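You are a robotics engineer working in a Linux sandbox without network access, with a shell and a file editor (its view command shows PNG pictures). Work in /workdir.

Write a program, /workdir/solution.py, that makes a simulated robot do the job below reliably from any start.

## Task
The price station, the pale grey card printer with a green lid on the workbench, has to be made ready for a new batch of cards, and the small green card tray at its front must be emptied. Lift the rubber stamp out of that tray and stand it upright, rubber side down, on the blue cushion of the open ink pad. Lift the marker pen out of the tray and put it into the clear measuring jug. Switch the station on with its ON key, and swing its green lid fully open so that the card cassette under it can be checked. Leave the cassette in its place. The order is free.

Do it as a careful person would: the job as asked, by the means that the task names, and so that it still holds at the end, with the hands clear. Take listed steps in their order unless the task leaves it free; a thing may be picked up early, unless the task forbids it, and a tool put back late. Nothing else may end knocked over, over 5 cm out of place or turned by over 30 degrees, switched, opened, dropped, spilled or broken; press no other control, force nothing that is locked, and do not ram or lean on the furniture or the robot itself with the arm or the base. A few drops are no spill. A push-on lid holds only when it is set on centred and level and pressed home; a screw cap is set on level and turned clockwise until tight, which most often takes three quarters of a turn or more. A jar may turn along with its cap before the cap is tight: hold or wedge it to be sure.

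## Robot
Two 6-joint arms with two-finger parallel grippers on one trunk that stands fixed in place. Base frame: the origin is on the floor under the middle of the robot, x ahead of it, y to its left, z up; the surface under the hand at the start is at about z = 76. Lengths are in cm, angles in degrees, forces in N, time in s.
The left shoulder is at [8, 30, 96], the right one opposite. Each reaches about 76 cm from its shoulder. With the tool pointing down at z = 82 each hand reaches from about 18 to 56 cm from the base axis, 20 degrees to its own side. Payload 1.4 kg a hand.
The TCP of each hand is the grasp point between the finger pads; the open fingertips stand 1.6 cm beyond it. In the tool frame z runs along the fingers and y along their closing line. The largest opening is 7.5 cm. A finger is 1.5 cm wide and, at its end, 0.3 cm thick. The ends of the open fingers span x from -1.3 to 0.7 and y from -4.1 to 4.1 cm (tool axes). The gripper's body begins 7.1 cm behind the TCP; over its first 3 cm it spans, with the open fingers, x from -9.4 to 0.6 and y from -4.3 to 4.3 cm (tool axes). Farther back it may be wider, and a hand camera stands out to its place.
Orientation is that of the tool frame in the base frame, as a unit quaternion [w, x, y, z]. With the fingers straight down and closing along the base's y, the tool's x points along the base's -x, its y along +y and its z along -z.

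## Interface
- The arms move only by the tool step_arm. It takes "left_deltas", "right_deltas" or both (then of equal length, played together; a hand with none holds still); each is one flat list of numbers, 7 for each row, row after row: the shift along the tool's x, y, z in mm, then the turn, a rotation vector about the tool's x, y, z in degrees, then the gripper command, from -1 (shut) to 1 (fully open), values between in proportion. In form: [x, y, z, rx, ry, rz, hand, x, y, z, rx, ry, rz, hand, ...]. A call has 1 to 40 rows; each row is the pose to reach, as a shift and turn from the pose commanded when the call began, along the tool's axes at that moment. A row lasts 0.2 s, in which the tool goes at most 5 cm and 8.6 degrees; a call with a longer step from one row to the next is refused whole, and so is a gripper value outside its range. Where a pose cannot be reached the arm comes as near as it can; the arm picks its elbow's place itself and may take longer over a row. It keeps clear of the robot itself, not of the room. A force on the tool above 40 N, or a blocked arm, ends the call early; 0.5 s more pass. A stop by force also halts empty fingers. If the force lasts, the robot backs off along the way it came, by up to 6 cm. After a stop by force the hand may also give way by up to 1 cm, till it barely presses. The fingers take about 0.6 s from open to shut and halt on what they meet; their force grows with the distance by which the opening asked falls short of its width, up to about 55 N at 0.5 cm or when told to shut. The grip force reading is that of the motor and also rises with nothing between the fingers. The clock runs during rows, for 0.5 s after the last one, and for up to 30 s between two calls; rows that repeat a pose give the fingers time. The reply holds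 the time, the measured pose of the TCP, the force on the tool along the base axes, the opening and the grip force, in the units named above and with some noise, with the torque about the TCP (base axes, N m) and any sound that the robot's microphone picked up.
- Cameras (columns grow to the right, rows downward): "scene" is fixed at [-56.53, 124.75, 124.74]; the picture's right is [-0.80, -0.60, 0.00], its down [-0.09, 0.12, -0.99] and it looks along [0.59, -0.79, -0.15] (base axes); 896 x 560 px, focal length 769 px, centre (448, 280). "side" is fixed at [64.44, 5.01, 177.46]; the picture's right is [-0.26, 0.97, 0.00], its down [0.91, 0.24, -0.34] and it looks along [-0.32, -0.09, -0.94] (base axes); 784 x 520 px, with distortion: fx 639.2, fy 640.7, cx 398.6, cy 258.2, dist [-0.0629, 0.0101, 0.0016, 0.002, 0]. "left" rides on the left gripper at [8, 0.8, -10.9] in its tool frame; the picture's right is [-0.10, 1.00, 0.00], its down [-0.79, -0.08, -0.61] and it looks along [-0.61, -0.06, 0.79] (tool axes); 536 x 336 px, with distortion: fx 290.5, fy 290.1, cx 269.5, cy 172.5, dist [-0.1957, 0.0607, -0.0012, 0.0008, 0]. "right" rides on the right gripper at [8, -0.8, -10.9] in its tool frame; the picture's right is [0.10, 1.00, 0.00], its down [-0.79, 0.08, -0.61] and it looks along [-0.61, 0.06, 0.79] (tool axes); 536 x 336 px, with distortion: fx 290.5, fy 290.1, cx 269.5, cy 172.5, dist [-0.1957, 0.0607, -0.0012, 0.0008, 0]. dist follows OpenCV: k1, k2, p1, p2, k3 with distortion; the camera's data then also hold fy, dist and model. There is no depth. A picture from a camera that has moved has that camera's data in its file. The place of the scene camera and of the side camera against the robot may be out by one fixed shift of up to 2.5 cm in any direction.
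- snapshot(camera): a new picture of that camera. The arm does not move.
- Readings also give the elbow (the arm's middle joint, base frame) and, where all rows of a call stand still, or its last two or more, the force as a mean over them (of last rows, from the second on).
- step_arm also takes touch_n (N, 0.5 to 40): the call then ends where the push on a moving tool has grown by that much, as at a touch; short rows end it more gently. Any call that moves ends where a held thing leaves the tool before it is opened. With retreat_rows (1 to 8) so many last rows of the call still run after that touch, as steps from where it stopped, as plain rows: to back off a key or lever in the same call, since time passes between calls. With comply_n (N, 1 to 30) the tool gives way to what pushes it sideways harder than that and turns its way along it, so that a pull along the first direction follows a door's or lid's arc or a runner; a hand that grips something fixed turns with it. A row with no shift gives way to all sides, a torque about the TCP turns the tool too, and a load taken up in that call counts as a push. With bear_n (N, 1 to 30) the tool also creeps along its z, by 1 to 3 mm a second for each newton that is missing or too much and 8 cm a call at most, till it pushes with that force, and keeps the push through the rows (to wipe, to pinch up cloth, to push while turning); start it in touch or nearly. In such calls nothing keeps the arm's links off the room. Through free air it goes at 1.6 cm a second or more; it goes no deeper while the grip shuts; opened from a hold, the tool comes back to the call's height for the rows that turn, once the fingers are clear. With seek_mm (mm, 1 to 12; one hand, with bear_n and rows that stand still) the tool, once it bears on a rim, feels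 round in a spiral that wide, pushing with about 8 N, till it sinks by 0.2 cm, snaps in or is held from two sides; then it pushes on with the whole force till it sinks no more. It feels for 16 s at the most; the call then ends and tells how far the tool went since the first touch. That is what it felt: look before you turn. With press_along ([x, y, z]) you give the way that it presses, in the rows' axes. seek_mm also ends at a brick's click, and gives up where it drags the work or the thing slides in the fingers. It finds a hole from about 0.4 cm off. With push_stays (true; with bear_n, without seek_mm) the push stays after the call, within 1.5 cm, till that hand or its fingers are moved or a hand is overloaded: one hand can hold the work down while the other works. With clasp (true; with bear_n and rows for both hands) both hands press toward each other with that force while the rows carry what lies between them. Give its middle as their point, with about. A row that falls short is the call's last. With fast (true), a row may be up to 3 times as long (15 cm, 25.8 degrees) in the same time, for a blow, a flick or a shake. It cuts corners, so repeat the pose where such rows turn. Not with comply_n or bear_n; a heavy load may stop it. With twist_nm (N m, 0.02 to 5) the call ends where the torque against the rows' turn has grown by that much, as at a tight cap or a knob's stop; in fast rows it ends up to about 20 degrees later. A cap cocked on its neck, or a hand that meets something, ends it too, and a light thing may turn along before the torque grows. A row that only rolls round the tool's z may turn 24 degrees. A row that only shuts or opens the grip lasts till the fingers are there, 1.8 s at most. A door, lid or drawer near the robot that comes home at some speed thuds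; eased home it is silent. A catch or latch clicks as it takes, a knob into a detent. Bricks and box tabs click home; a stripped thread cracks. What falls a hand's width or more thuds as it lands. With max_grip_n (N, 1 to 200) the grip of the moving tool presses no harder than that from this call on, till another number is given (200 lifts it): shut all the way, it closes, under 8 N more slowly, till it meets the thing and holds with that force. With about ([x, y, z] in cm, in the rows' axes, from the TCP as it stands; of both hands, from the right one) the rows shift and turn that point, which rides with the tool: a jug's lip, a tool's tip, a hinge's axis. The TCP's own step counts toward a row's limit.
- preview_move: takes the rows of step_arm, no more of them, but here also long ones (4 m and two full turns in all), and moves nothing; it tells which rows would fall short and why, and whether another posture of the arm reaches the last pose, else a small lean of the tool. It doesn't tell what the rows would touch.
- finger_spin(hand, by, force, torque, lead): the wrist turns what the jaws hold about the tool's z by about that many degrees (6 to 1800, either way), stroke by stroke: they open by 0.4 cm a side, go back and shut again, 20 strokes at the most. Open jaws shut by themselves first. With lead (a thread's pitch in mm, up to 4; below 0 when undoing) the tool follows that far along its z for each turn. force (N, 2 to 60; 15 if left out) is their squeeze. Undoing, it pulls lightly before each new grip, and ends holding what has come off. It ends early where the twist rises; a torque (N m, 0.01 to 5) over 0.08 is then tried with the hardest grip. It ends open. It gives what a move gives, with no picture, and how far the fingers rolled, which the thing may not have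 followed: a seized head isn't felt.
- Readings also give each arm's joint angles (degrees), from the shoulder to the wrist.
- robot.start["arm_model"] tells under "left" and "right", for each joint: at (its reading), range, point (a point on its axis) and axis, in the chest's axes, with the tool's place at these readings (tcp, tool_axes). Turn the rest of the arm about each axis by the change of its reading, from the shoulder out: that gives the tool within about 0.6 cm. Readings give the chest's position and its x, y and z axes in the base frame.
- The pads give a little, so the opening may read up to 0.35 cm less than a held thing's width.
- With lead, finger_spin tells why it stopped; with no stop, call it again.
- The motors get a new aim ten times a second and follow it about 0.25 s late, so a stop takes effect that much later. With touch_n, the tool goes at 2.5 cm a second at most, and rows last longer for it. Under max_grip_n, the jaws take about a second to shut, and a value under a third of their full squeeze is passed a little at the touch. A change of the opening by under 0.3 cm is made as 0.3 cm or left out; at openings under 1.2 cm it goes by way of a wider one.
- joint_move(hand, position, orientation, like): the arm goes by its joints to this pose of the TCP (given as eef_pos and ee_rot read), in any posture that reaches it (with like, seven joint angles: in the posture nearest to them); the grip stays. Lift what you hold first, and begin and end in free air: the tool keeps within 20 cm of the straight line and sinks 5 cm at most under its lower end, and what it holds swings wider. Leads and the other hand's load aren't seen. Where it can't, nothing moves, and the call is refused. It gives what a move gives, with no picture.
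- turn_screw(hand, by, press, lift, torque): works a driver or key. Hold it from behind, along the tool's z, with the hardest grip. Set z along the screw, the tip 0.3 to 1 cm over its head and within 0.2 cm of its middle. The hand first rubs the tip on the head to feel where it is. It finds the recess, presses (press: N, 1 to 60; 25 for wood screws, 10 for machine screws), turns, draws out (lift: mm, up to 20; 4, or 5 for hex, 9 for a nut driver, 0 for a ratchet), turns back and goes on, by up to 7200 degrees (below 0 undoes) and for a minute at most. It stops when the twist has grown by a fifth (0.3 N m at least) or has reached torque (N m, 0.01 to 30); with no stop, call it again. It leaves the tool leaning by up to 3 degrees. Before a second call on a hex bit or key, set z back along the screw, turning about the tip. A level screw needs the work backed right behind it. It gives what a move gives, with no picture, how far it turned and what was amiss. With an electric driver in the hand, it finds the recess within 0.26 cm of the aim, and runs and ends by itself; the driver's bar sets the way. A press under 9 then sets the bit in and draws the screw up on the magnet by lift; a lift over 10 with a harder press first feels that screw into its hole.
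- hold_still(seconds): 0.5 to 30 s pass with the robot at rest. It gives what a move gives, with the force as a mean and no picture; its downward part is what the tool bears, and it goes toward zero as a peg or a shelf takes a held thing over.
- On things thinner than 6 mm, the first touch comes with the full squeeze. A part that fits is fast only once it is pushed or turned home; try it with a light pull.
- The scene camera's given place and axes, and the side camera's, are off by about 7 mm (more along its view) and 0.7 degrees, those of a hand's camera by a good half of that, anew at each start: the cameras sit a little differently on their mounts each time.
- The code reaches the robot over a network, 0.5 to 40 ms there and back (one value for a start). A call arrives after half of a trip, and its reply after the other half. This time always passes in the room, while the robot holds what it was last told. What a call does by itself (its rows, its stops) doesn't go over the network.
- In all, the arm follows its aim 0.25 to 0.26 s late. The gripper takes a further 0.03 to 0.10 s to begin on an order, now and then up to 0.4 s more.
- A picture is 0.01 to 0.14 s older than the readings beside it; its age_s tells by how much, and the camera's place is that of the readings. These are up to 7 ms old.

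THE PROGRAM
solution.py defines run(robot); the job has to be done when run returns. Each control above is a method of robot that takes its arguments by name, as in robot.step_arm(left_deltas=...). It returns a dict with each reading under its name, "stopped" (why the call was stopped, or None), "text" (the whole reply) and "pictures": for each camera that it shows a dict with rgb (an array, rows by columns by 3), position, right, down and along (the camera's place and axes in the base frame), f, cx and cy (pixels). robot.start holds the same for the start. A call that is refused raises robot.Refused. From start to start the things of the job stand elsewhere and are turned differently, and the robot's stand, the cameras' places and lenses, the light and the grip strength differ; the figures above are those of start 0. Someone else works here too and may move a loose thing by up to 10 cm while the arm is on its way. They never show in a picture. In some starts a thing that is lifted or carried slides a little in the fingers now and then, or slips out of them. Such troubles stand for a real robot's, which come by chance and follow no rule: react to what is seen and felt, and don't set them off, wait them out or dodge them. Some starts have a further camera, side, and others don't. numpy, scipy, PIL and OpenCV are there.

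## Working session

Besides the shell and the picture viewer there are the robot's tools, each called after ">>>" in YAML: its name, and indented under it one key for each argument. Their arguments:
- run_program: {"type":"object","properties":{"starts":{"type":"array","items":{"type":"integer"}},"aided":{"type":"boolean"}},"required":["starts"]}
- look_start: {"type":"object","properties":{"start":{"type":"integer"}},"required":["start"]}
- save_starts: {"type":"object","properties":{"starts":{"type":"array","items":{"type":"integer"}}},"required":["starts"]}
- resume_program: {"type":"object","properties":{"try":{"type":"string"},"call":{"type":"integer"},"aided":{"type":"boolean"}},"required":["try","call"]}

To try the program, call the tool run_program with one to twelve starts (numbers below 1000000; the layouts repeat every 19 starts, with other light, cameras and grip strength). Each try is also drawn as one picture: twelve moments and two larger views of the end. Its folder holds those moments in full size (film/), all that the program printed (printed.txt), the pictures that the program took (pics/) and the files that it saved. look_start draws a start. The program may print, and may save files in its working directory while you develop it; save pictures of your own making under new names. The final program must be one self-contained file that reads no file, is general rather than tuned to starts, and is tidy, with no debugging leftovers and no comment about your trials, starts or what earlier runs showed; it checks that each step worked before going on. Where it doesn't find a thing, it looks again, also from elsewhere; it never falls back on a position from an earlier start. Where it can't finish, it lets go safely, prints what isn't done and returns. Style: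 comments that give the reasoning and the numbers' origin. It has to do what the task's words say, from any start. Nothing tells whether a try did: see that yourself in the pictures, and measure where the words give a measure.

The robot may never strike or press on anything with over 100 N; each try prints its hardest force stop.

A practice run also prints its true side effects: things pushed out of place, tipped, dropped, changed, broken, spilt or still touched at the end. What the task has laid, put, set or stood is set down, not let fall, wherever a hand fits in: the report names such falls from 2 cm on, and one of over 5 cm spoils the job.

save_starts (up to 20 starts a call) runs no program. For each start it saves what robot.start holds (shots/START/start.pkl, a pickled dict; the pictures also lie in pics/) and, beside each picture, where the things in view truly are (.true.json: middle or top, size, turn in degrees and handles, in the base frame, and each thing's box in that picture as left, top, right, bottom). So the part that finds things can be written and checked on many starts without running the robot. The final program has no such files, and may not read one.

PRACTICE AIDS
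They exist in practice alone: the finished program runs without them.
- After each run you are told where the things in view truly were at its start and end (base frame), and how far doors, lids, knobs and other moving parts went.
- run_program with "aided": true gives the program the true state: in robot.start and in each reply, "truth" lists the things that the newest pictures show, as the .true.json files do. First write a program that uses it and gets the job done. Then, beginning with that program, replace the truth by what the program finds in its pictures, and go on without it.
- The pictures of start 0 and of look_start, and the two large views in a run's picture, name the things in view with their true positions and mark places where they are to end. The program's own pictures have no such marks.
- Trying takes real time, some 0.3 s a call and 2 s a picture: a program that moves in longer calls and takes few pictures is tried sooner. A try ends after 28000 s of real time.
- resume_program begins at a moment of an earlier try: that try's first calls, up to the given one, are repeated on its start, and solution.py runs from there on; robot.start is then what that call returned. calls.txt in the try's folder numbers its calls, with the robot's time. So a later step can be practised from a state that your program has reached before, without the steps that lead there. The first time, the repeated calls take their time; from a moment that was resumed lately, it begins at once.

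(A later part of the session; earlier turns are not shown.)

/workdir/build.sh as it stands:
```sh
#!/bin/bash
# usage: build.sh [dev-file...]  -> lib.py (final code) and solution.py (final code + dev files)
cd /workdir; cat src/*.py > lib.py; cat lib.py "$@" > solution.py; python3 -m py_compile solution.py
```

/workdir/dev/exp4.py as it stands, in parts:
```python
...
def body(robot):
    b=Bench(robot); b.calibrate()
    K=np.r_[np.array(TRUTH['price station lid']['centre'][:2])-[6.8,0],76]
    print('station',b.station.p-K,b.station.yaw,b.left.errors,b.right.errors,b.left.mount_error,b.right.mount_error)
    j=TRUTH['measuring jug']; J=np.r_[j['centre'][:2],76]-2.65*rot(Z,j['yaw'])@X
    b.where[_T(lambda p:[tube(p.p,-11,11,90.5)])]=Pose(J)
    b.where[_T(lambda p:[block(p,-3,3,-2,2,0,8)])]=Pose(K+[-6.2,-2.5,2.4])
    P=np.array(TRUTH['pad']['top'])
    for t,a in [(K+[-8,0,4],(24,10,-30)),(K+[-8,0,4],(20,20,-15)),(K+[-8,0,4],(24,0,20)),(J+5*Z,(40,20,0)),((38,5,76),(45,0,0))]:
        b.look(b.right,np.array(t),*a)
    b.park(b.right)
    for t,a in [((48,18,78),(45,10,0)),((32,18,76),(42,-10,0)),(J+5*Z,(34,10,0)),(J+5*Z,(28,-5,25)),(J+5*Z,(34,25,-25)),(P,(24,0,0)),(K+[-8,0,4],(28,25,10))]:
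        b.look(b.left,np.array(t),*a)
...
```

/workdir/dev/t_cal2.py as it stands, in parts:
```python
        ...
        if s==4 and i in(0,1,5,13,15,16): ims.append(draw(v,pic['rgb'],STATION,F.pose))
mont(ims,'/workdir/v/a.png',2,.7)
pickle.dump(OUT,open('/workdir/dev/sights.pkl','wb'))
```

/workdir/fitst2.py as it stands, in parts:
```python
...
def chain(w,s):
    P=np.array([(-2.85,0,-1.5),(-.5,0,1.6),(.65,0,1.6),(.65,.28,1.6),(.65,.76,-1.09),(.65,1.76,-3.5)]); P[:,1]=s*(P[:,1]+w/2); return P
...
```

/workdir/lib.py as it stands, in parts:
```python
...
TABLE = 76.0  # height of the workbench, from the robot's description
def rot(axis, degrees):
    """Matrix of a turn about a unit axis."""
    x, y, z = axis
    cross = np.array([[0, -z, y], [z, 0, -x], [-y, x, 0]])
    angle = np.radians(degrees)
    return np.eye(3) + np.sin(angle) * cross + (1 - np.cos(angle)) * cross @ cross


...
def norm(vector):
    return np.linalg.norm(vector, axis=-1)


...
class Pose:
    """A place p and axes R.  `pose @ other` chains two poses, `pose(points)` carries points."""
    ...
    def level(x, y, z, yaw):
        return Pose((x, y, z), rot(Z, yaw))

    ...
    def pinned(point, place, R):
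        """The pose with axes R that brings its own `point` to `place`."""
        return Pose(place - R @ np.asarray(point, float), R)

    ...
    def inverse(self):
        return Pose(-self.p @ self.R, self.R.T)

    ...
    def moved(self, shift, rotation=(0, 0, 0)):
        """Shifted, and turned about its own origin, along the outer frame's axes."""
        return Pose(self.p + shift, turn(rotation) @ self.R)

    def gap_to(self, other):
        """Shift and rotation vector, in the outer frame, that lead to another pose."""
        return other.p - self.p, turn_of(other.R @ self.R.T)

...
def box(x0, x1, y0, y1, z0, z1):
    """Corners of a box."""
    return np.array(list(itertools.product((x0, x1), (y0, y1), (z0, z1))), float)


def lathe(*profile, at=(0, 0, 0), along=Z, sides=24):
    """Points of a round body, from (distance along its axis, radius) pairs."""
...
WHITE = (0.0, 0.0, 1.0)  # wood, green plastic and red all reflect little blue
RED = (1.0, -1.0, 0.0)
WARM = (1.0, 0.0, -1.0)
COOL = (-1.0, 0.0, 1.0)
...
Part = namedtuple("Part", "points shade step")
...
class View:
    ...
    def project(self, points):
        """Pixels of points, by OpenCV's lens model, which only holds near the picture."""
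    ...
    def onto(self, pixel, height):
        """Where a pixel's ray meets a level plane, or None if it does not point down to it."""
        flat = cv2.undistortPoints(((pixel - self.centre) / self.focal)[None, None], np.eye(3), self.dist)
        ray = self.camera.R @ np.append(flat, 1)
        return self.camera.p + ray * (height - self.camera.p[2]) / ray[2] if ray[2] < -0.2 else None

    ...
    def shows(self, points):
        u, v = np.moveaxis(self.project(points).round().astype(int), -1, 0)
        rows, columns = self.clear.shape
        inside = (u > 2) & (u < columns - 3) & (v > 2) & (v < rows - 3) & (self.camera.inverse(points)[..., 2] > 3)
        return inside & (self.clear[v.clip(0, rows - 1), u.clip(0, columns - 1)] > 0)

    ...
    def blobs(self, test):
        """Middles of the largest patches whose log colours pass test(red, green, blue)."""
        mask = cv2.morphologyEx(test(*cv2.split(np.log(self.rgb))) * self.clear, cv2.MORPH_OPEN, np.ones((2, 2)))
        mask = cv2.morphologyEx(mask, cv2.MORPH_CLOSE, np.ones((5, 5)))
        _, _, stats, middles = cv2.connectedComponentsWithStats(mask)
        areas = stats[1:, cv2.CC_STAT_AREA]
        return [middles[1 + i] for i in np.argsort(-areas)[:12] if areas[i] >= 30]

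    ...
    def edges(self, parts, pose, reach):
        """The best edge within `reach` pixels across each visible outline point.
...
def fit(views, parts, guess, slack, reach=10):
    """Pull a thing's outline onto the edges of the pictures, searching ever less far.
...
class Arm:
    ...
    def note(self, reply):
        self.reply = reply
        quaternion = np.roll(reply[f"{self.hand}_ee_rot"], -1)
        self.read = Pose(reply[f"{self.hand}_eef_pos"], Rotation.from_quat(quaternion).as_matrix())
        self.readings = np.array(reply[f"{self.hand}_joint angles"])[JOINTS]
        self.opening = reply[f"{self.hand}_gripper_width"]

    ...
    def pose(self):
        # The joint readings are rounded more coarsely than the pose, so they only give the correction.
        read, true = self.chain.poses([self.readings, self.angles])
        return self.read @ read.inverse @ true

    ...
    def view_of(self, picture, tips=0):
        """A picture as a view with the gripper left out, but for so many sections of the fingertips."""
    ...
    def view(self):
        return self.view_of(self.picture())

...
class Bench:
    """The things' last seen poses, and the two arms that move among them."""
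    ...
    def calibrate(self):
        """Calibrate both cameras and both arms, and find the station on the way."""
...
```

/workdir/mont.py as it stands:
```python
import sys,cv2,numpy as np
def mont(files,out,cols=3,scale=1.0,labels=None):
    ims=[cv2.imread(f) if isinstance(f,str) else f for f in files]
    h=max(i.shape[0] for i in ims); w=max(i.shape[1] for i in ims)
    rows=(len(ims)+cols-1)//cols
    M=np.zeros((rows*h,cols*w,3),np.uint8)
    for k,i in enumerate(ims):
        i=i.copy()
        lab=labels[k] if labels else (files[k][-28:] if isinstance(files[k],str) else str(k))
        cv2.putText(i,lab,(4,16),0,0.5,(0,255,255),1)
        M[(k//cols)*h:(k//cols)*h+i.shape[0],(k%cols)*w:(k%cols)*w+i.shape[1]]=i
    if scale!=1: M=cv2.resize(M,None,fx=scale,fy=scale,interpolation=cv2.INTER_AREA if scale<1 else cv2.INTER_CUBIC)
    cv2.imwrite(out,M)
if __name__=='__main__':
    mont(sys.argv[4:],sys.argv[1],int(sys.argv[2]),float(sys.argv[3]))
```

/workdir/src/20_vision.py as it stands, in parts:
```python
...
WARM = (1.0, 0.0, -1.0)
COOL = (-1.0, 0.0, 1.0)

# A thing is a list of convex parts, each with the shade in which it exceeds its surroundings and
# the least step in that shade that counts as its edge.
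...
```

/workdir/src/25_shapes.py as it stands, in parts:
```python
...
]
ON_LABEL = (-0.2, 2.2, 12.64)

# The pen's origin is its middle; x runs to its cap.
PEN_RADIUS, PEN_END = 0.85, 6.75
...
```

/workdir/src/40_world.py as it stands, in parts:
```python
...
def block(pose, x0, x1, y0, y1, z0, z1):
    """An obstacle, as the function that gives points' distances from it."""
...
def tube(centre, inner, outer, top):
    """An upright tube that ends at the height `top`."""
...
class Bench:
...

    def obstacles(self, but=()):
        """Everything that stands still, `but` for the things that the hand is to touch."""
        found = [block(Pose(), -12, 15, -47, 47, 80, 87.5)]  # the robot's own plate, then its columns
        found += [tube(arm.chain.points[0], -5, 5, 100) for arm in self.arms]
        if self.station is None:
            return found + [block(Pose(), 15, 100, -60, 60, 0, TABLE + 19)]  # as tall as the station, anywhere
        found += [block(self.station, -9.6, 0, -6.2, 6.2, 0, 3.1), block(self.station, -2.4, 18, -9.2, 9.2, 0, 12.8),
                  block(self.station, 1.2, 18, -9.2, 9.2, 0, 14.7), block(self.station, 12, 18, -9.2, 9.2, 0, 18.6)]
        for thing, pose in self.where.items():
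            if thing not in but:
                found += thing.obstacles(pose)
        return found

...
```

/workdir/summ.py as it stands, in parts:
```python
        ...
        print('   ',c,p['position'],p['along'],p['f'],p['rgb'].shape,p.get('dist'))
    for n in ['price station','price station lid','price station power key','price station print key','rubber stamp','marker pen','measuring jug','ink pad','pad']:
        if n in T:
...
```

```bash
cd /workdir
cat > dev/rp.py <<'E'
import sys; sys.path.insert(0,'/workdir')
from lib import *
import lib,pickle,glob,time
from mont import mont
np.set_printoptions(precision=2,suppress=True,linewidth=170)
class Fake: pass
def load(d,final=False):
    """views of a run; final: use the last calibration for all"""
    L=pickle.load(open(f'/workdir/runs/{d}/log.pkl','rb')); r=Fake(); r.start=L['start']; b=Bench(r); V=[]
    b.station=Pose(*L['station']) if L['station'] else None
    for e in L['views']:
        a=b.left if e['hand']=='left' else b.right
        a.note(e['reply']); a.errors=L['errors'][e['hand']] if final else e['errors']; a.mount_error=e['mount']; a.bench=e['bench']
        rgb=cv2.imdecode(e['png'],1); v=a.view_of({**e['picture'],'rgb':rgb}); v.raw=rgb; v.hand=e['hand']; v.tool=a.pose; v.truth=e['truth']; v.call=e['call']; v.opening=a.opening; v.reply=e['reply']; V.append(v)
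    return b,V
def truth_pose(b,T,name):
    K=np.r_[np.array(T['price station lid']['centre'][:2])-[6.8,0],76]; M=b.station@Pose(-K)
    if name=='pad': t=T['pad']; return M@Pose.level(*t['top'],t['yaw'])
    if name=='jug': t=T['measuring jug']; return M@Pose(np.r_[t['centre'][:2],76]-2.65*rot(Z,t['yaw'])@X,rot(Z,t['yaw']))
    if name=='pen': t=T['marker pen']; return M@Pose.level(*t['centre'],t['yaw'])
    if name=='stamp': t=T['rubber stamp']; return M@Pose.level(*t['centre'][:2],t['foot_top_z'][0],t['yaw'])
def draw(view,parts=None,pose=None,im=None,s=2,gain=True):
    if im is None:
        raw=view.raw.astype('f4'); raw=(raw*(min(2,110/raw[:150].mean()) if gain else 1)).clip(0,255).astype('u1')
        im=cv2.resize(raw[...,::-1],None,fx=s,fy=s,interpolation=cv2.INTER_CUBIC)
    if parts is not None:
        P,px,n,ok=view.edges(parts,pose,2)
        for u,o in zip(view.project(pose(P)),ok): cv2.circle(im,tuple((u*s+(s-1)/2).round().astype(int)),max(1,s//2) if s>1 else 0,(0,255,0) if o else (255,0,255),-1)
    return im
def crop(im,view,p,w=110,h=90,s=2):
    u=(view.project(p)*s).astype(int); x=int(np.clip(u[0]-w*s,0,im.shape[1]-2*w*s)); y=int(np.clip(u[1]-h*s,0,im.shape[0]-2*h*s))
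    return im[y:y+2*h*s,x:x+2*w*s]
if __name__=='__main__':
    b,V=load(sys.argv[1]); ids=list(map(int,sys.argv[2:])) or range(len(V))
    mont([draw(V[i],s=1) for i in ids],'/workdir/v/a.png',3 if len(ids)<=12 else 4,1 if len(ids)<=12 else .75,labels=[f'{i} {V[i].hand} c{V[i].call}' for i in ids])
E
cd dev; cat > /tmp/a.py <<'E'
from rp import *
ims=[]
for s in(1,5,8,13):
    b,V=load(f'006_start{s}')
    for i in(-9,-7,-5,-4,-3):
        v=V[i]; J=truth_pose(b,v.truth,'jug'); ims.append(crop(draw(v,s=2),v,J((0,0,7)),100,90))
mont(ims,'/workdir/v/a.png',5,.8)
E
PYTHONPATH=. python3 /tmp/a.py
```

```text
Traceback (most recent call last):
  File "/tmp/a.py", line 1, in <module>
    from rp import *
  File "/workdir/dev/rp.py", line 2, in <module>
    from lib import *
  File "/workdir/lib.py", line 10, in <module>
    import cv2
ModuleNotFoundError: No module named 'cv2'
```

View /workdir/v/a.png

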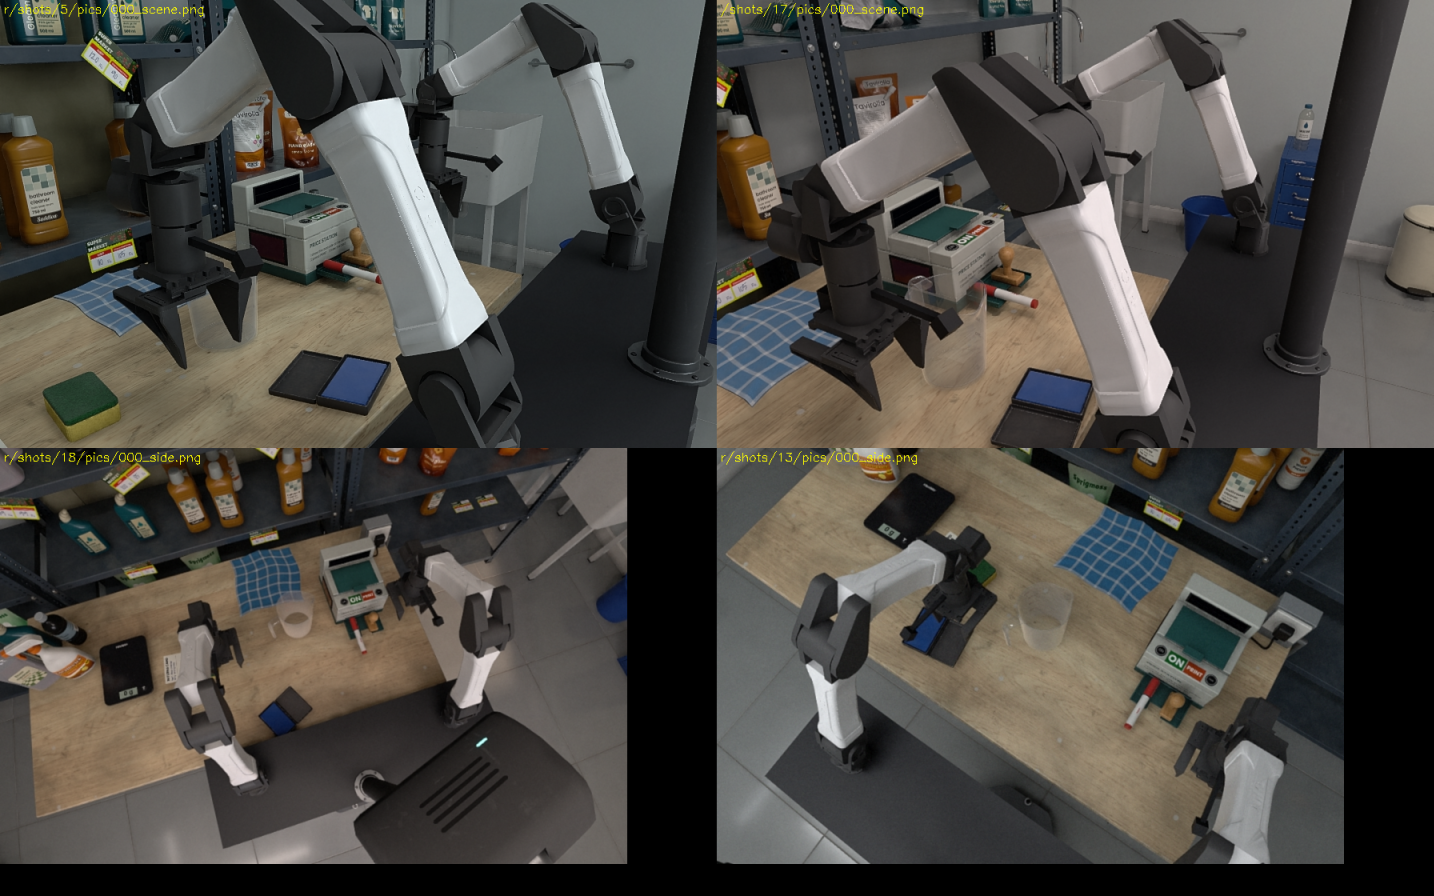

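```bash
cd /workdir/dev; cp /tmp/a.py a.py; python3 a.py && echo ok
```

```text
ok
```

View /workdir/v/a.png

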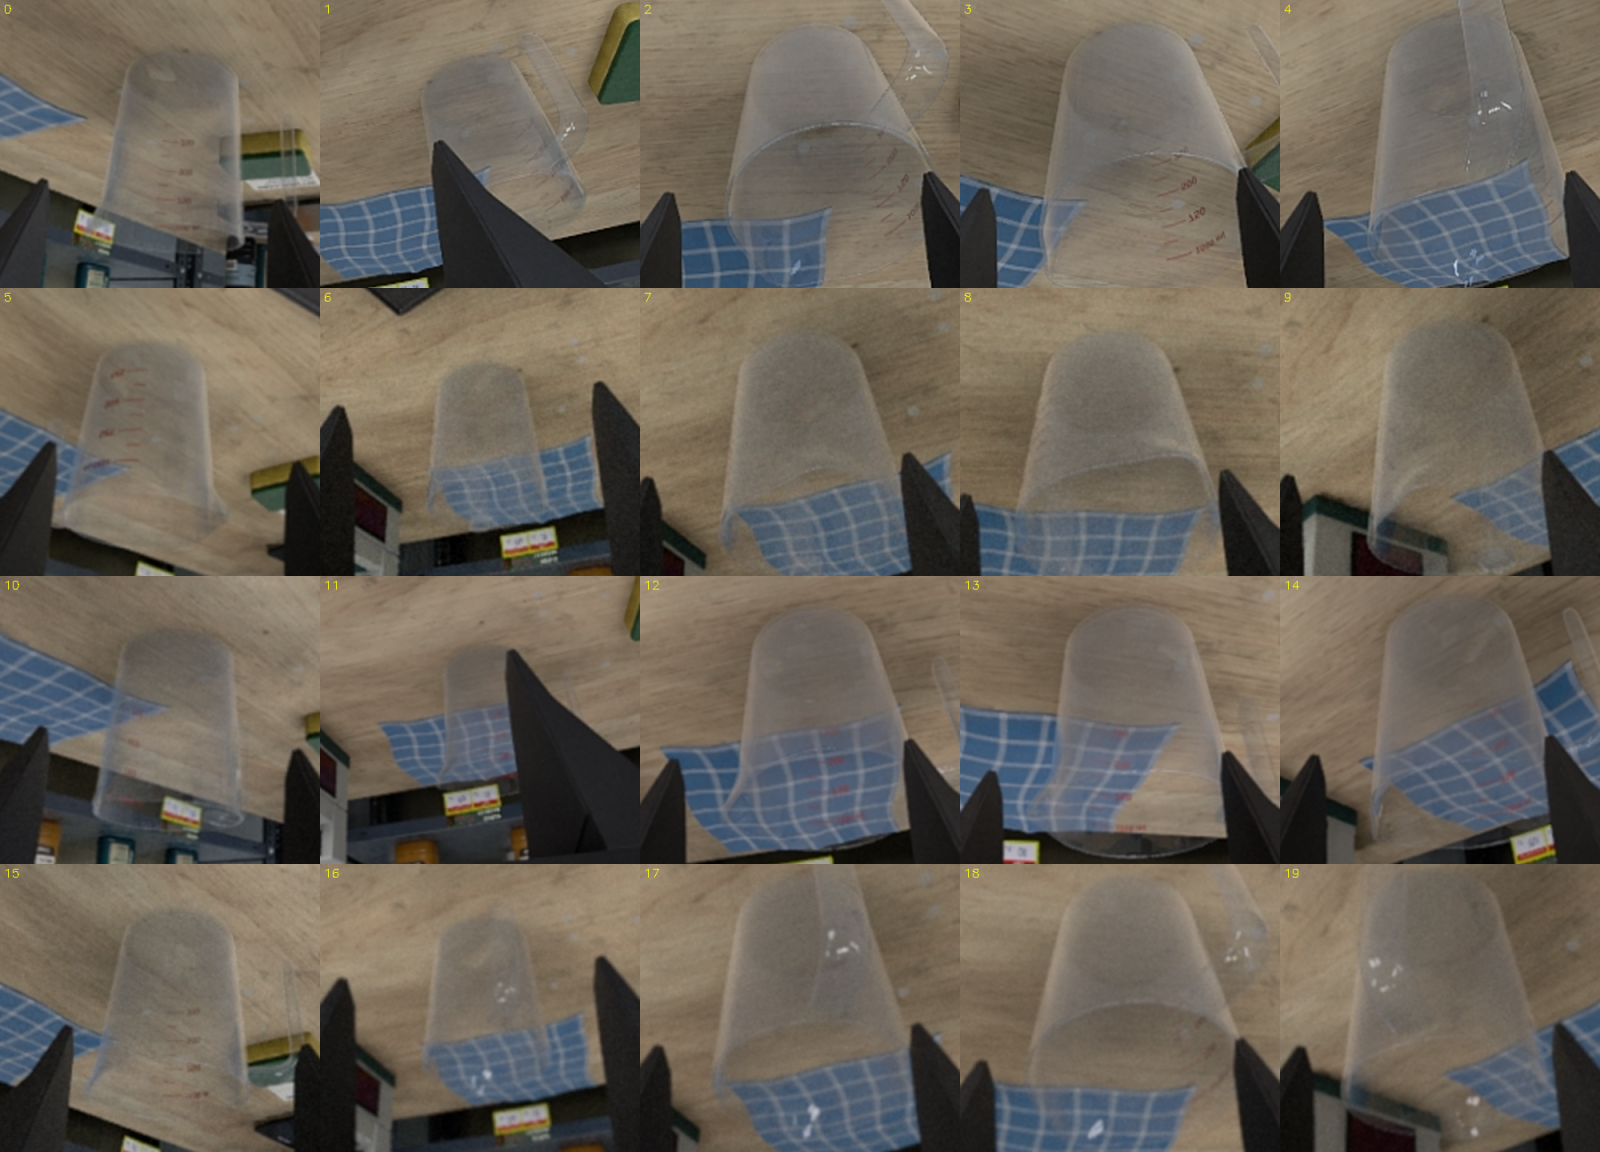

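```bash
cd /workdir/dev; cat > dims.py <<'E'
from rp import *
import scipy.sparse as sp
def flatpx(v,px):
    return cv2.undistortPointsIter(((px-v.centre)/v.focal)[:,None],np.eye(3),v.dist,None,None,(3,20,1e-7))[:,0]
def sd(v,part,pose,F):
    l=v.camera.inverse(pose(part.points)); f=l[:,:2]/l[:,2:]; P=f[cv2.convexHull(f.astype('f4'),returnPoints=False).ravel()]
    w=np.roll(P,-1,0)-P; w/=norm(w)[:,None]+1e-12; d=F[:,None]-P
    return (w[:,0]*d[...,1]-w[:,1]*d[...,0]).min(1)*290
def tune(name,make,par,D,slack,its=(6,4,3,2),sig=.5):
    keys=list(par); m0=np.array([par[k] for k in keys],float); m=m0.copy(); n=len(m); C=np.zeros((len(D),6))
    mk=lambda m:make(type('P',(),dict(zip(keys,m))))
    for i,(v,p) in enumerate(D):
        f=fit([v],mk(m),p,slack,reach=10); C[i]=np.concatenate(p.gap_to(f.pose))
    for reach in its:
        parts=mk(m); Es=[]
        for (v,p),c in zip(D,C):
            pose=p.moved(c[:3],c[3:]); P,px,nn,ok=v.edges(parts,pose,reach); 
            if ok.sum()==0: Es.append([]); continue
            F=flatpx(v,px[ok]); F0=flatpx(v,v.project(pose(P[ok])))
            own=np.argmin([abs(sd(v,q,pose,F0)) for q in parts],0); Es.append([(k,F[own==k]) for k in range(len(parts)) if (own==k).any()])
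        def res(x):
            parts=mk(x[:n]); r=[]
            for i,((v,p),E) in enumerate(zip(D,Es)):
                c=x[n+6*i:][:6]; pose=p.moved(c[:3],c[3:]); r+=[sd(v,parts[k],pose,F) for k,F in E]+[c/slack]
            return np.concatenate(r+[(x[:n]-m0)/sig])
        ns=[sum(len(F) for k,F in E)+6 for E in Es]; S=sp.lil_matrix((sum(ns)+n,n+6*len(D))); S[:,:n]=1; o=0
        for i,k in enumerate(ns): S[o:o+k,n+6*i:n+6+6*i]=1; o+=k
        s=least_squares(res,np.r_[m,C.ravel()],jac_sparsity=S,loss='cauchy',f_scale=max(.6,reach/4),max_nfev=12,x_scale='jac',diff_step=None); m=s.x[:n]; C=s.x[n:].reshape(-1,6)
    print(name,len(D),'med',np.median(abs(s.fun)).round(2),dict(zip(keys,m.round(2).tolist()))); print('  mean',C.mean(0),'sd',C.std(0))
    return mk(m),[p.moved(c[:3],c[3:]) for (v,p),c in zip(D,C)]
if __name__=='__main__':
    R=[load(f'006_start{s}',True) for s in(1,3,5,8,13,18)]
    ims=[]
    def go(name,make,par,ids,slack,show,w=70,h=60,c=(0,0,0)):
        D=[(V[i],truth_pose(b,V[-1].truth,name)) for b,V in R for i in ids]
        parts,poses=tune(name,make,par,D,np.array(slack))
        for k in show: ims.append(cv2.resize(crop(draw(D[k][0],parts,poses[k],s=3),D[k][0],poses[k](c),w,h,3),(420,360),interpolation=cv2.INTER_AREA))
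    go('pen',lambda p:[Part(lathe((p.c0,p.r0),(6.75,p.r1),along=X),RED,.25),Part(lathe((p.b0,p.r2),(p.c0-.15,p.r2),along=X),WHITE,.1),Part(lathe((-6.75,p.r3),(p.b0,p.r3),along=X),RED,.25)],
       dict(c0=2.4,r0=.9,r1=.8,b0=-6.1,r2=.8,r3=.78),(-12,-11,-10,-1),(.3,.3,.2,.1,1,1),(0,6,7),105,90)
    go('stamp',lambda p:[Part(np.vstack([box(-p.x,p.x,-p.y+.3,p.y-.3,p.z0,p.z1),box(-p.x+.3,p.x-.3,-p.y,p.y,p.z0,p.z1)]),WARM,.08),Part(lathe((p.z1,p.n0),(3.5,p.n1)),WARM,.08),Part(lathe((3.5,p.n1),(5.6,p.n2)),WARM,.08),
        Part(lathe(*[(p.k+p.rz*np.sin(a),p.r*np.cos(a)) for a in np.linspace(-1.5,1.5,13)]),WARM,.08)],dict(x=3.1,y=1.6,z0=.4,z1=2,n0=.9,n1=.7,n2=1.2,k=6.3,r=1.5,rz=1.5),(-12,-11,-10,-1),(.3,.3,.1,.3,.3,1),(0,6,7),c=(0,0,4))
    go('pad',lambda p:[Part(box(-p.x,p.x,-p.y,p.y,0,0),COOL,.3)],dict(x=4.8,y=2.9),(-2,-6),(.5,.5,.2,.3,.3,1),(0,3,6),105,90)
    go('jug',lambda p:[Part(lathe((0,p.r0),(14.5,p.r1),sides=36),COOL,.03)],dict(r0=5,r1=6),(-9,-5,-4,-3),(.5,.5,.1,.3,.3,1),(1,9,12),105,90,c=(0,0,7))
    mont(ims,'/workdir/v/a.png',3)
E
time python3 dims.py
```

```text
pen 24 med 0.21 {'c0': 1.96, 'r0': 0.9, 'r1': 0.67, 'b0': -5.98, 'r2': 0.84, 'r3': 0.81}
  mean [-0.11  0.19  0.11  0.   -0.83 -0.01] sd [0.12 0.15 0.12 0.   0.62 0.44]
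stamp 24 med 0.35 {'x': 3.16, 'y': 1.45, 'z0': 0.49, 'z1': 1.47, 'n0': 1.38, 'n1': 0.61, 'n2': 1.38, 'k': 6.22, 'r': 1.55, 'rz': 1.52}
  mean [-0.02  0.1  -0.07  0.33 -0.06  0.31] sd [0.12 0.17 0.13 0.8  0.33 0.67]
pad 12 med 0.18 {'x': 4.82, 'y': 3.06}
  mean [-0.27  0.31  0.21 -1.99 -0.13 -0.66] sd [0.38 0.26 0.24 3.77 1.77 0.88]
jug 24 med 0.31 {'r0': 5.03, 'r1': 5.99}
  mean [0.28 0.61 0.03 0.15 0.2  0.  ] sd [0.94 0.62 0.2  0.31 0.56 1.13]
real	0m13.334s
user	0m12.863s
sys	0m0.265s
```

View /workdir/v/a.png

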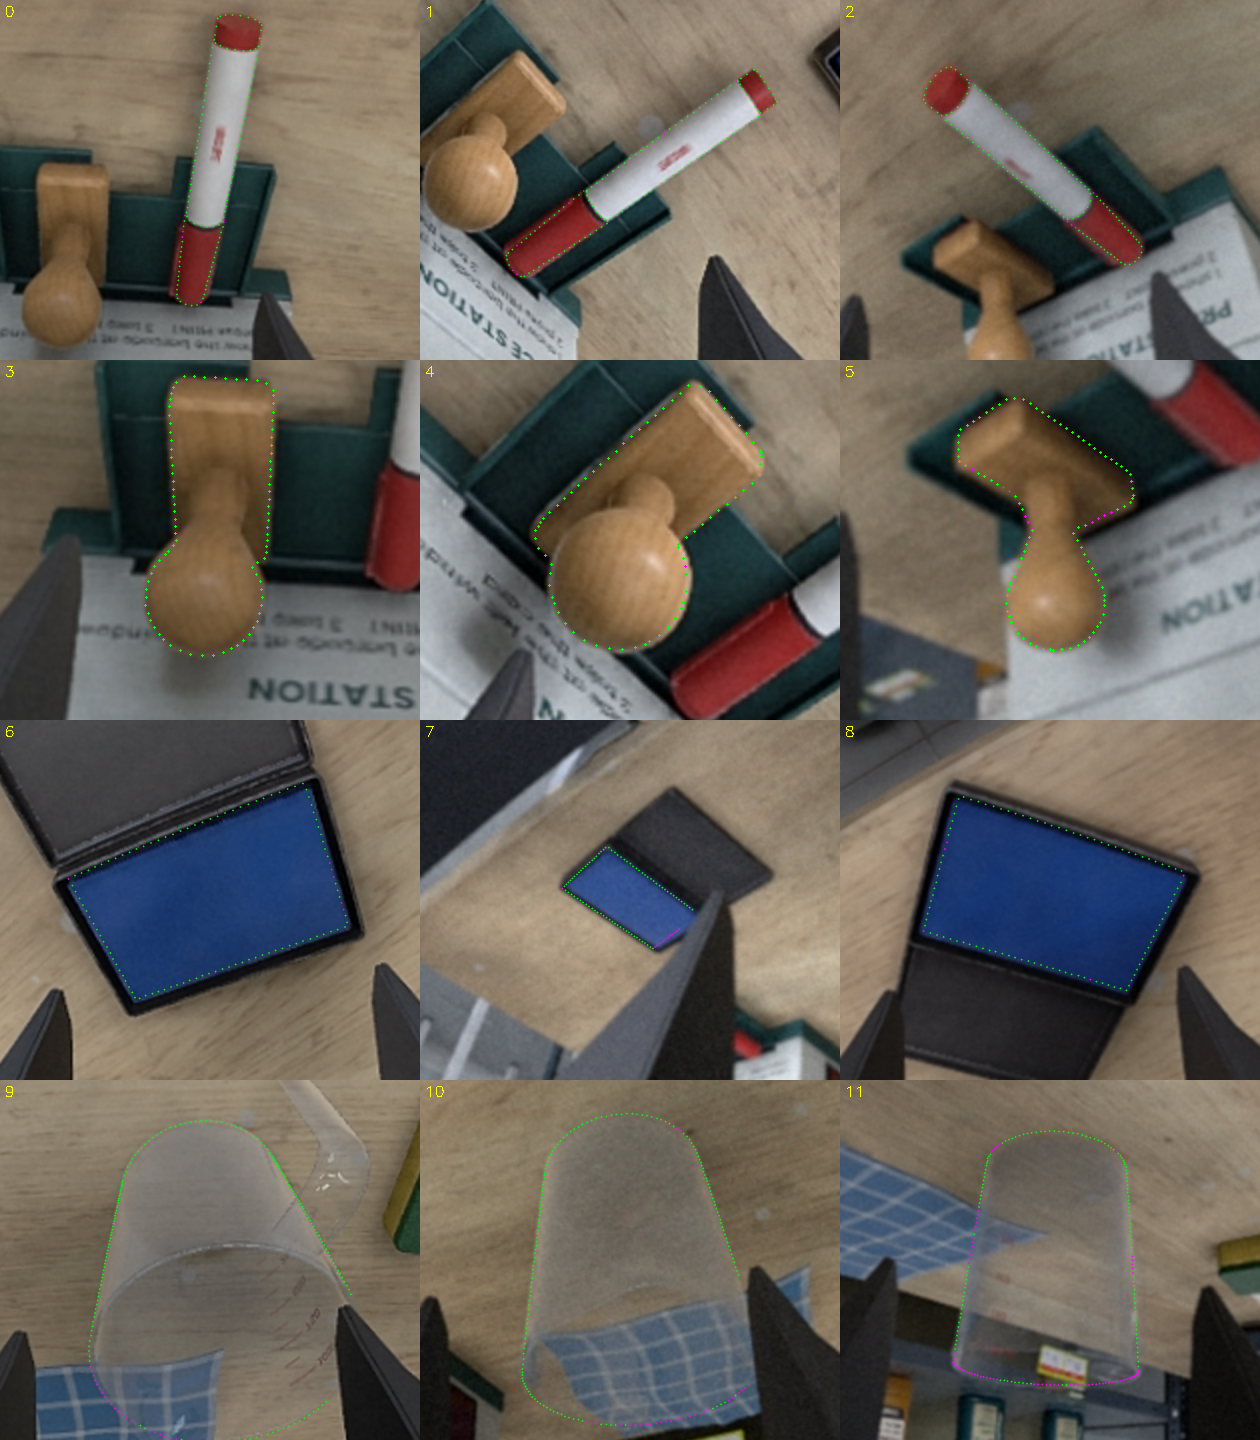

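```bash
cd /workdir && python3 - <<'E'
s=open('src/25_shapes.py').read()
a=s.index("# The pen's origin")
s=s[:a]+'''TRAY_FLOOR = 2.4


class Thing:
    """A loose thing: how it looks, how it may rest, and how much room it takes."""
    name = ""
    parts = []
    rests = []  # poses in which it can lie on a plane at height 0
    spot = (0, 0, 0)  # the point behind the middle of its coloured patch
    turns = ()  # the turns about the vertical that are worth trying
    slack = (1, 1, 0.3, 1, 1, 8)
    match, seen = 0.6, 15  # a sighting needs this share of at least so many cm of outline

    @property
    def points(self):
        return np.vstack([part.points for part in self.parts])

    def search(self, view, ground):
        """Fits at the view's patches of the thing's colour; ground(place) is the height that bears it there."""
        guesses = []
        for pixel, rest, height in itertools.product(view.blobs(self.colour), self.rests, (0, Pad.top, TRAY_FLOOR)):
            place = view.onto(pixel, TABLE + height + rest(self.spot)[2])
            if place is not None and ground(place) == height:
                guesses += [Pose.pinned(self.spot, place, rot(Z, yaw) @ rest.R) for yaw in self.turns]
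        return search([view], self.parts, guesses, self.slack)

    def believes(self, seen):
        return seen.match >= self.match and seen.seen >= self.seen


class Pen(Thing):
    """Its origin is its middle; x runs to its cap."""
    name = "marker pen"
    radius, end = 0.85, 6.75
    parts = [Part(lathe((2.0, 0.92), (end, 0.75), along=X), RED, 0.25),  # cap
             Part(lathe((-6.0, 0.84), (1.85, 0.84), along=X), WHITE, 0.1),  # barrel
             Part(lathe((-end, 0.81), (-6.0, 0.81), along=X), RED, 0.25)]  # end plug
    rests, spot, turns = [Pose(radius * Z)], (4.3, 0, 0), range(0, 360, 6)

    @staticmethod
    def colour(red, green, blue):
        return (red - green > 0.55) & (blue - green > -0.1)

    def obstacles(self, pose):
        return [block(pose, -self.end, self.end, -1, 1, -1, 1)]


class Stamp(Thing):
    """Its origin is the middle of its rubber; x runs along its block and z up its handle."""
    name = "rubber stamp"
    knob = 6.22
    parts = [Part(np.vstack([box(-3.15, 3.15, -1.15, 1.15, 0.45, 1.65), box(-2.85, 2.85, -1.45, 1.45, 0.45, 1.65)]), WARM, 0.08),
             Part(lathe((1.65, 1.1), (3.5, 0.62)), WARM, 0.08),  # the neck, which narrows and widens again
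             Part(lathe((3.5, 0.62), (5.6, 1.38)), WARM, 0.08),
             Part(lathe(*zip(knob + 1.53 * np.sin(np.linspace(-1.5, 1.5, 13)), 1.55 * np.cos(np.linspace(-1.5, 1.5, 13)))), WARM, 0.08)]
    rests, spot, turns = [Pose(), Pose(1.5 * Z, rot(X, 90))], (0, 0, 3.3), range(0, 360, 15)

    @staticmethod
    def colour(red, green, blue):
        return (red - blue > 0.2) & (red - green < 0.45) & (red - green > 0.06) & (red - blue < 0.9)

    def obstacles(self, pose):
        return [block(pose, -3.2, 3.2, -1.6, 1.6, 0, 2), block(pose, -1.5, 1.5, -1.5, 1.5, 0, 7.8)]


class Pad(Thing):
    """Its origin is the middle of its cushion's top; x runs along the cushion."""
    name = "ink pad"
    top = 1.4
    parts = [Part(box(-4.8, 4.8, -3.0, 3.0, 0, 0), COOL, 0.3)]
    rests, turns = [Pose(top * Z)], range(0, 180, 10)
    slack = (1, 1, 0.2, 0.5, 0.5, 8)

    @staticmethod
    def colour(red, green, blue):
        return (blue - red > 0.7) & (blue - green > 0.4)

    def search(self, view, ground):
        return super().search(view, lambda place: 0)

    def obstacles(self, pose):
        return [block(pose, -5.6, 5.6, -3.7, 3.7, -self.top, 0.2)]


class Jug(Thing):
    """Its origin is on the bench under its axis.  Its wall is milky, so paler than the wood behind."""
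    name = "measuring jug"
    height, floor = 14.5, 0.7
    parts = [Part(lathe((0, 5.0), (height, 6.0), sides=36), COOL, 0.04)]
    slack = (1.5, 1.5, 0.1, 0.3, 0.3, 0.1)
    match, seen = 0.4, 30  # its top often lies before other things than wood

    def search(self, view, ground):
        """It has no colour of its own, so every place within reach is tried."""
        places = [np.array([x, y, TABLE]) for x in range(24, 81, 7) for y in range(-25, 60, 7)]
        guesses = [Pose(place) for place in places if view.shows(place + Z)]
        return search([view], self.parts, guesses, self.slack, spread=3.5)

    def obstacles(self, pose):
        return [tube(pose.p, 5.2, 6.3, TABLE + self.height)]


PEN, STAMP, PAD, JUG = Pen(), Stamp(), Pad(), Jug()
'''
s=s.replace("ON_LABEL = (-0.2, 2.2, 12.64)\n\n","ON_LABEL = (-0.2, 2.2, 12.64)\n")
open('src/25_shapes.py','w').write(s)
s=open('src/40_world.py').read()
s=s.replace('''    def obstacles(self, but=()):''','''    def ground(self, place):
        """The height above the bench of what a thing at this place rests on."""
        x, y, _ = self.station.inverse(place)
        if -9.6 < x < -2 and abs(y) < 6.2:
            return TRAY_FLOOR
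        on_pad = PAD in self.where and (abs(self.where[PAD].inverse(place)[:2]) < (5.5, 3.6)).all()
        return PAD.top if on_pad else 0

    def obstacles(self, but=()):''')
open('src/40_world.py','w').write(s)
E
./build.sh; cd dev; cat > t_det.py <<'E'
from rp import *
TH=dict(pen=PEN,stamp=STAMP,pad=PAD,jug=JUG)
for name in sys.argv[1:]:
    th=TH[name]; TP=[];FP=[];MISS=[]; t0=time.time(); n=0; E=[]
    for s in(1,3,5,8,13,18):
        b,V=load(f'006_start{s}',True); T=truth_pose(b,V[-1].truth,name)
        for i,v in enumerate(V):
            F=th.search(v,b.ground); n+=1; vis=v.shows(T(th.points)).mean()
            good=[f for f in F if norm(f.pose.p-T.p)<2.5]; bad=[f for f in F if norm(f.pose.p-T.p)>=2.5 and f.seen>=th.seen]
            if good:
                g=max(good,key=lambda f:f.match); TP.append((round(g.match,2),round(g.seen),s,i)); 
                if th.believes(g): E.append(np.r_[(g.pose.p-T.p)@T.R,(g.pose.yaw-T.yaw+90)%180-90])
            elif vis>.6: MISS.append((s,i,round(vis,2)))
            if bad: g=max(bad,key=lambda f:f.match); FP.append((round(g.match,2),round(g.seen),s,i,g.pose.p.round().tolist()))
    f=lambda L:' '.join(str(tuple(float(x) if isinstance(x,np.floating) else x for x in l)) for l in L)
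    print(name,'t/view',round((time.time()-t0)/n,2),'TP',len(TP),'median',np.median([t[0] for t in TP]),'err mean',np.mean(E,0),'sd',np.std(E,0),'\n low',f(sorted(TP)[:8]),'\n FP',f(sorted(FP)[::-1][:8]),'\n MISS',f(MISS))
E
(python3 t_det.py pen pad > /tmp/1.txt &  python3 t_det.py stamp jug > /tmp/2.txt; wait); cat /tmp/1.txt /tmp/2.txt
```

```text
pen t/view 0.16 TP 89 median 0.88 err mean [-0.05  0.21 -0.04 -0.28] sd [0.34 0.31 0.12 0.56] 
 low (0.71, 38, 1, 8) (0.76, 38, 8, 15) (0.76, 38, 13, 14) (0.77, 33, 5, 12) (0.77, 36, 1, 0) (0.78, 26, 13, 15) (0.78, 34, 13, 12) (0.79, 24, 3, 2) 
 FP (0.87, 20, 8, 12, [53.0, -10.0, 77.0]) (0.87, 20, 1, 12, [50.0, -8.0, 77.0]) (0.82, 25, 18, 4, [43.0, -15.0, 77.0]) (0.81, 35, 1, 11, [49.0, -7.0, 77.0]) (0.78, 38, 5, 11, [53.0, -13.0, 77.0]) (0.76, 38, 8, 10, [53.0, -8.0, 77.0]) (0.73, 26, 13, 0, [49.0, -13.0, 77.0]) (0.72, 28, 1, 0, [43.0, -2.0, 77.0]) 
 MISS (5, 16, 0.61) (13, 16, 0.71)
pad t/view 0.08 TP 34 median 0.605 err mean [-0.09 -0.29  0.12  0.04] sd [0.37 0.4  0.12 0.74] 
 low (0.03, 11, 1, 7) (0.23, 16, 5, 9) (0.45, 29, 18, 12) (0.46, 31, 13, 17) (0.48, 20, 8, 8) (0.49, 31, 3, 11) (0.49, 31, 3, 15) (0.5, 31, 1, 8) 
 FP (0.71, 19, 13, 18, [35.0, -41.0, 77.0]) (0.6, 17, 1, 17, [32.0, -42.0, 77.0]) (0.56, 19, 8, 17, [37.0, -48.0, 77.0]) (0.54, 31, 5, 17, [30.0, -39.0, 77.0]) (0.52, 22, 5, 18, [36.0, -43.0, 77.0]) (0.5, 31, 5, 16, [41.0, -38.0, 77.0]) (0.5, 31, 3, 15, [24.0, -33.0, 77.0]) (0.5, 16, 3, 14, [67.0, 19.0, 77.0]) 
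 MISS 
stamp t/view 0.33 TP 79 median 0.9 err mean [-0.03  0.07 -0.13  0.05] sd [0.31 0.3  0.13 2.71] 
 low (0.77, 27, 1, 8) (0.78, 26, 8, 8) (0.78, 33, 8, 15) (0.82, 27, 1, 0) (0.82, 32, 13, 18) (0.83, 30, 18, 4) (0.84, 29, 18, 7) (0.84, 31, 8, 5) 
 FP (0.81, 24, 5, 9, [74.0, 108.0, 78.0]) (0.79, 33, 3, 9, [171.0, 52.0, 76.0]) (0.79, 29, 8, 13, [121.0, -111.0, 76.0]) (0.77, 22, 5, 10, [112.0, 68.0, 78.0]) (0.75, 22, 13, 10, [113.0, 66.0, 78.0]) (0.75, 22, 13, 9, [75.0, 104.0, 78.0]) (0.74, 32, 13, 0, [109.0, 4.0, 77.0]) (0.74, 16, 13, 16, [133.0, 15.0, 76.0]) 
 MISS (18, 10, 0.89)
jug t/view 0.16 TP 50 median 0.765 err mean [ 1.32 -0.03  0.05 18.31] sd [ 0.37  0.54  0.11 45.64] 
 low (0.48, 64, 1, 9) (0.49, 36, 13, 17) (0.52, 57, 18, 2) (0.59, 64, 18, 1) (0.6, 54, 8, 15) (0.62, 45, 8, 7) (0.63, 62, 13, 16) (0.64, 64, 13, 12) 
 FP (0.57, 36, 8, 0, [77.0, 12.0, 76.0]) (0.51, 32, 3, 13, [71.0, 11.0, 76.0]) (0.5, 36, 3, 0, [76.0, 13.0, 76.0]) (0.48, 44, 5, 0, [77.0, 10.0, 76.0]) (0.48, 37, 5, 8, [77.0, 15.0, 76.0]) (0.48, 34, 3, 15, [55.0, -8.0, 76.0]) (0.47, 44, 8, 6, [82.0, 20.0, 76.0]) (0.46, 39, 18, 0, [71.0, 7.0, 76.0]) 
 MISS (1, 2, 0.69) (1, 15, 1.0) (8, 1, 0.64) (8, 2, 0.83) (8, 9, 1.0) (8, 11, 0.67) (18, 4, 0.83) (18, 10, 0.61) (18, 11, 0.71) (18, 15, 0.96)
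```

```bash
cd /workdir && sed -i 's/-2.65\*rot/-1.35*rot/' dev/rp.py && python3 - <<'E'
s=open('src/25_shapes.py').read()
s=s.replace("Part(box(-4.8, 4.8, -3.0, 3.0, 0, 0), COOL, 0.3)","Part(box(-4.8, 4.8, -2.95, 2.95, 0, 0), BLUE, 0.3)")
s=s.replace('''        return super().search(view, lambda place: 0)
''','''        return super().search(view, lambda place: None if ground(place) is None else 0)
''')
s=s.replace("for place in places if view.shows(place + Z)]","for place in places if view.shows(place + Z) and ground(place) is not None]")
open('src/25_shapes.py','w').write(s)
s=open('src/20_vision.py').read()
s=s.replace("COOL = (-1.0, 0.0, 1.0)\n","COOL = (-1.0, 0.0, 1.0)\nBLUE = (-0.5, 0.0, 1.0)  # sets blue off from black as well as from wood\n")
open('src/20_vision.py','w').write(s)
s=open('src/40_world.py').read()
s=s.replace('''        """The height above the bench of what a thing at this place rests on."""
        x, y, _ = self.station.inverse(place)
''','''        """The height above the bench of what a thing at this place rests on; None where nothing can be."""
        x, y, _ = self.station.inverse(place)
        reached = min(norm((place - arm.chain.points[0])[:2]) for arm in self.arms) < 76
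        if not reached or place[0] < 14 or (x > -2 and abs(y) < 9):
            return None
''')
open('src/40_world.py','w').write(s)
E
./build.sh; cd dev; (python3 t_det.py pen pad > /tmp/1.txt &  python3 t_det.py stamp jug > /tmp/2.txt; wait); cat /tmp/1.txt /tmp/2.txt
```

```text
pen t/view 0.16 TP 90 median 0.885 err mean [-0.04  0.21 -0.04 -0.27] sd [0.35 0.32 0.12 0.55] 
 low (0.71, 38, 1, 8) (0.76, 38, 8, 15) (0.76, 38, 13, 14) (0.77, 36, 1, 0) (0.78, 26, 13, 15) (0.78, 34, 13, 12) (0.79, 30, 3, 0) (0.79, 33, 5, 12) 
 FP (0.73, 26, 13, 0, [49.0, -13.0, 77.0]) (0.72, 28, 1, 0, [43.0, -2.0, 77.0]) (0.69, 23, 5, 3, [49.0, -15.0, 77.0]) (0.67, 28, 8, 3, [48.0, -10.0, 77.0]) (0.66, 28, 18, 3, [38.0, -16.0, 77.0]) (0.65, 26, 18, 6, [38.0, -14.0, 77.0]) (0.65, 24, 5, 15, [49.0, -15.0, 77.0]) (0.62, 33, 8, 0, [49.0, -8.0, 77.0]) 
 MISS (5, 16, 0.61) (13, 16, 0.71)
pad t/view 0.09 TP 34 median 0.825 err mean [-0.11  0.09  0.36 -0.17] sd [0.4  0.7  0.25 0.56] 
 low (0.24, 15, 5, 9) (0.31, 20, 13, 12) (0.5, 31, 1, 11) (0.5, 31, 1, 12) (0.51, 31, 5, 13) (0.52, 31, 1, 8) (0.6, 31, 5, 11) (0.63, 31, 18, 10) 
 FP (0.58, 20, 13, 9, [40.0, 42.0, 77.0]) (0.47, 15, 5, 10, [31.0, 16.0, 77.0]) (0.44, 18, 5, 6, [77.0, 4.0, 77.0]) (0.39, 26, 18, 9, [65.0, 2.0, 77.0]) (0.38, 29, 3, 1, [69.0, 7.0, 77.0]) (0.37, 18, 13, 18, [35.0, -41.0, 77.0]) (0.36, 19, 5, 3, [73.0, 6.0, 77.0]) (0.34, 31, 18, 15, [36.0, -40.0, 77.0]) 
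 MISS 
stamp t/view 0.23 TP 83 median 0.9 err mean [-0.03  0.07 -0.13 -0.03] sd [0.31 0.3  0.14 2.7 ] 
 low (0.21, 18, 13, 16) (0.41, 12, 5, 16) (0.44, 16, 8, 13) (0.77, 27, 1, 8) (0.78, 26, 8, 8) (0.78, 33, 8, 15) (0.82, 27, 1, 0) (0.82, 32, 13, 18) 
 FP (0.85, 16, 18, 0, [57.0, 71.0, 77.0]) (0.73, 23, 8, 0, [64.0, 76.0, 77.0]) (0.72, 33, 8, 15, [55.0, -19.0, 76.0]) (0.63, 18, 18, 9, [58.0, 68.0, 78.0]) (0.6, 28, 3, 9, [59.0, 75.0, 77.0]) (0.59, 32, 1, 14, [59.0, 79.0, 76.0]) (0.56, 27, 13, 10, [60.0, 33.0, 78.0]) (0.55, 17, 13, 16, [56.0, -15.0, 80.0]) 
 MISS 
jug t/view 0.19 TP 57 median 0.75 err mean [ 0.07 -0.04  0.05 19.46] sd [ 0.42  0.53  0.11 48.12] 
 low (0.41, 56, 18, 15) (0.48, 64, 1, 9) (0.49, 36, 13, 17) (0.52, 57, 18, 2) (0.54, 26, 18, 17) (0.59, 64, 18, 1) (0.6, 54, 8, 15) (0.62, 45, 8, 7) 
 FP (0.57, 36, 8, 0, [77.0, 12.0, 76.0]) (0.51, 32, 3, 13, [71.0, 11.0, 76.0]) (0.5, 36, 3, 0, [76.0, 13.0, 76.0]) (0.48, 37, 5, 8, [77.0, 15.0, 76.0]) (0.47, 44, 8, 6, [82.0, 20.0, 76.0]) (0.47, 44, 5, 0, [77.0, 10.0, 76.0]) (0.47, 34, 3, 15, [55.0, -7.0, 76.0]) (0.46, 39, 18, 0, [71.0, 7.0, 76.0]) 
 MISS (1, 15, 0.99) (8, 2, 0.75) (8, 9, 1.0) (18, 11, 0.74)
```

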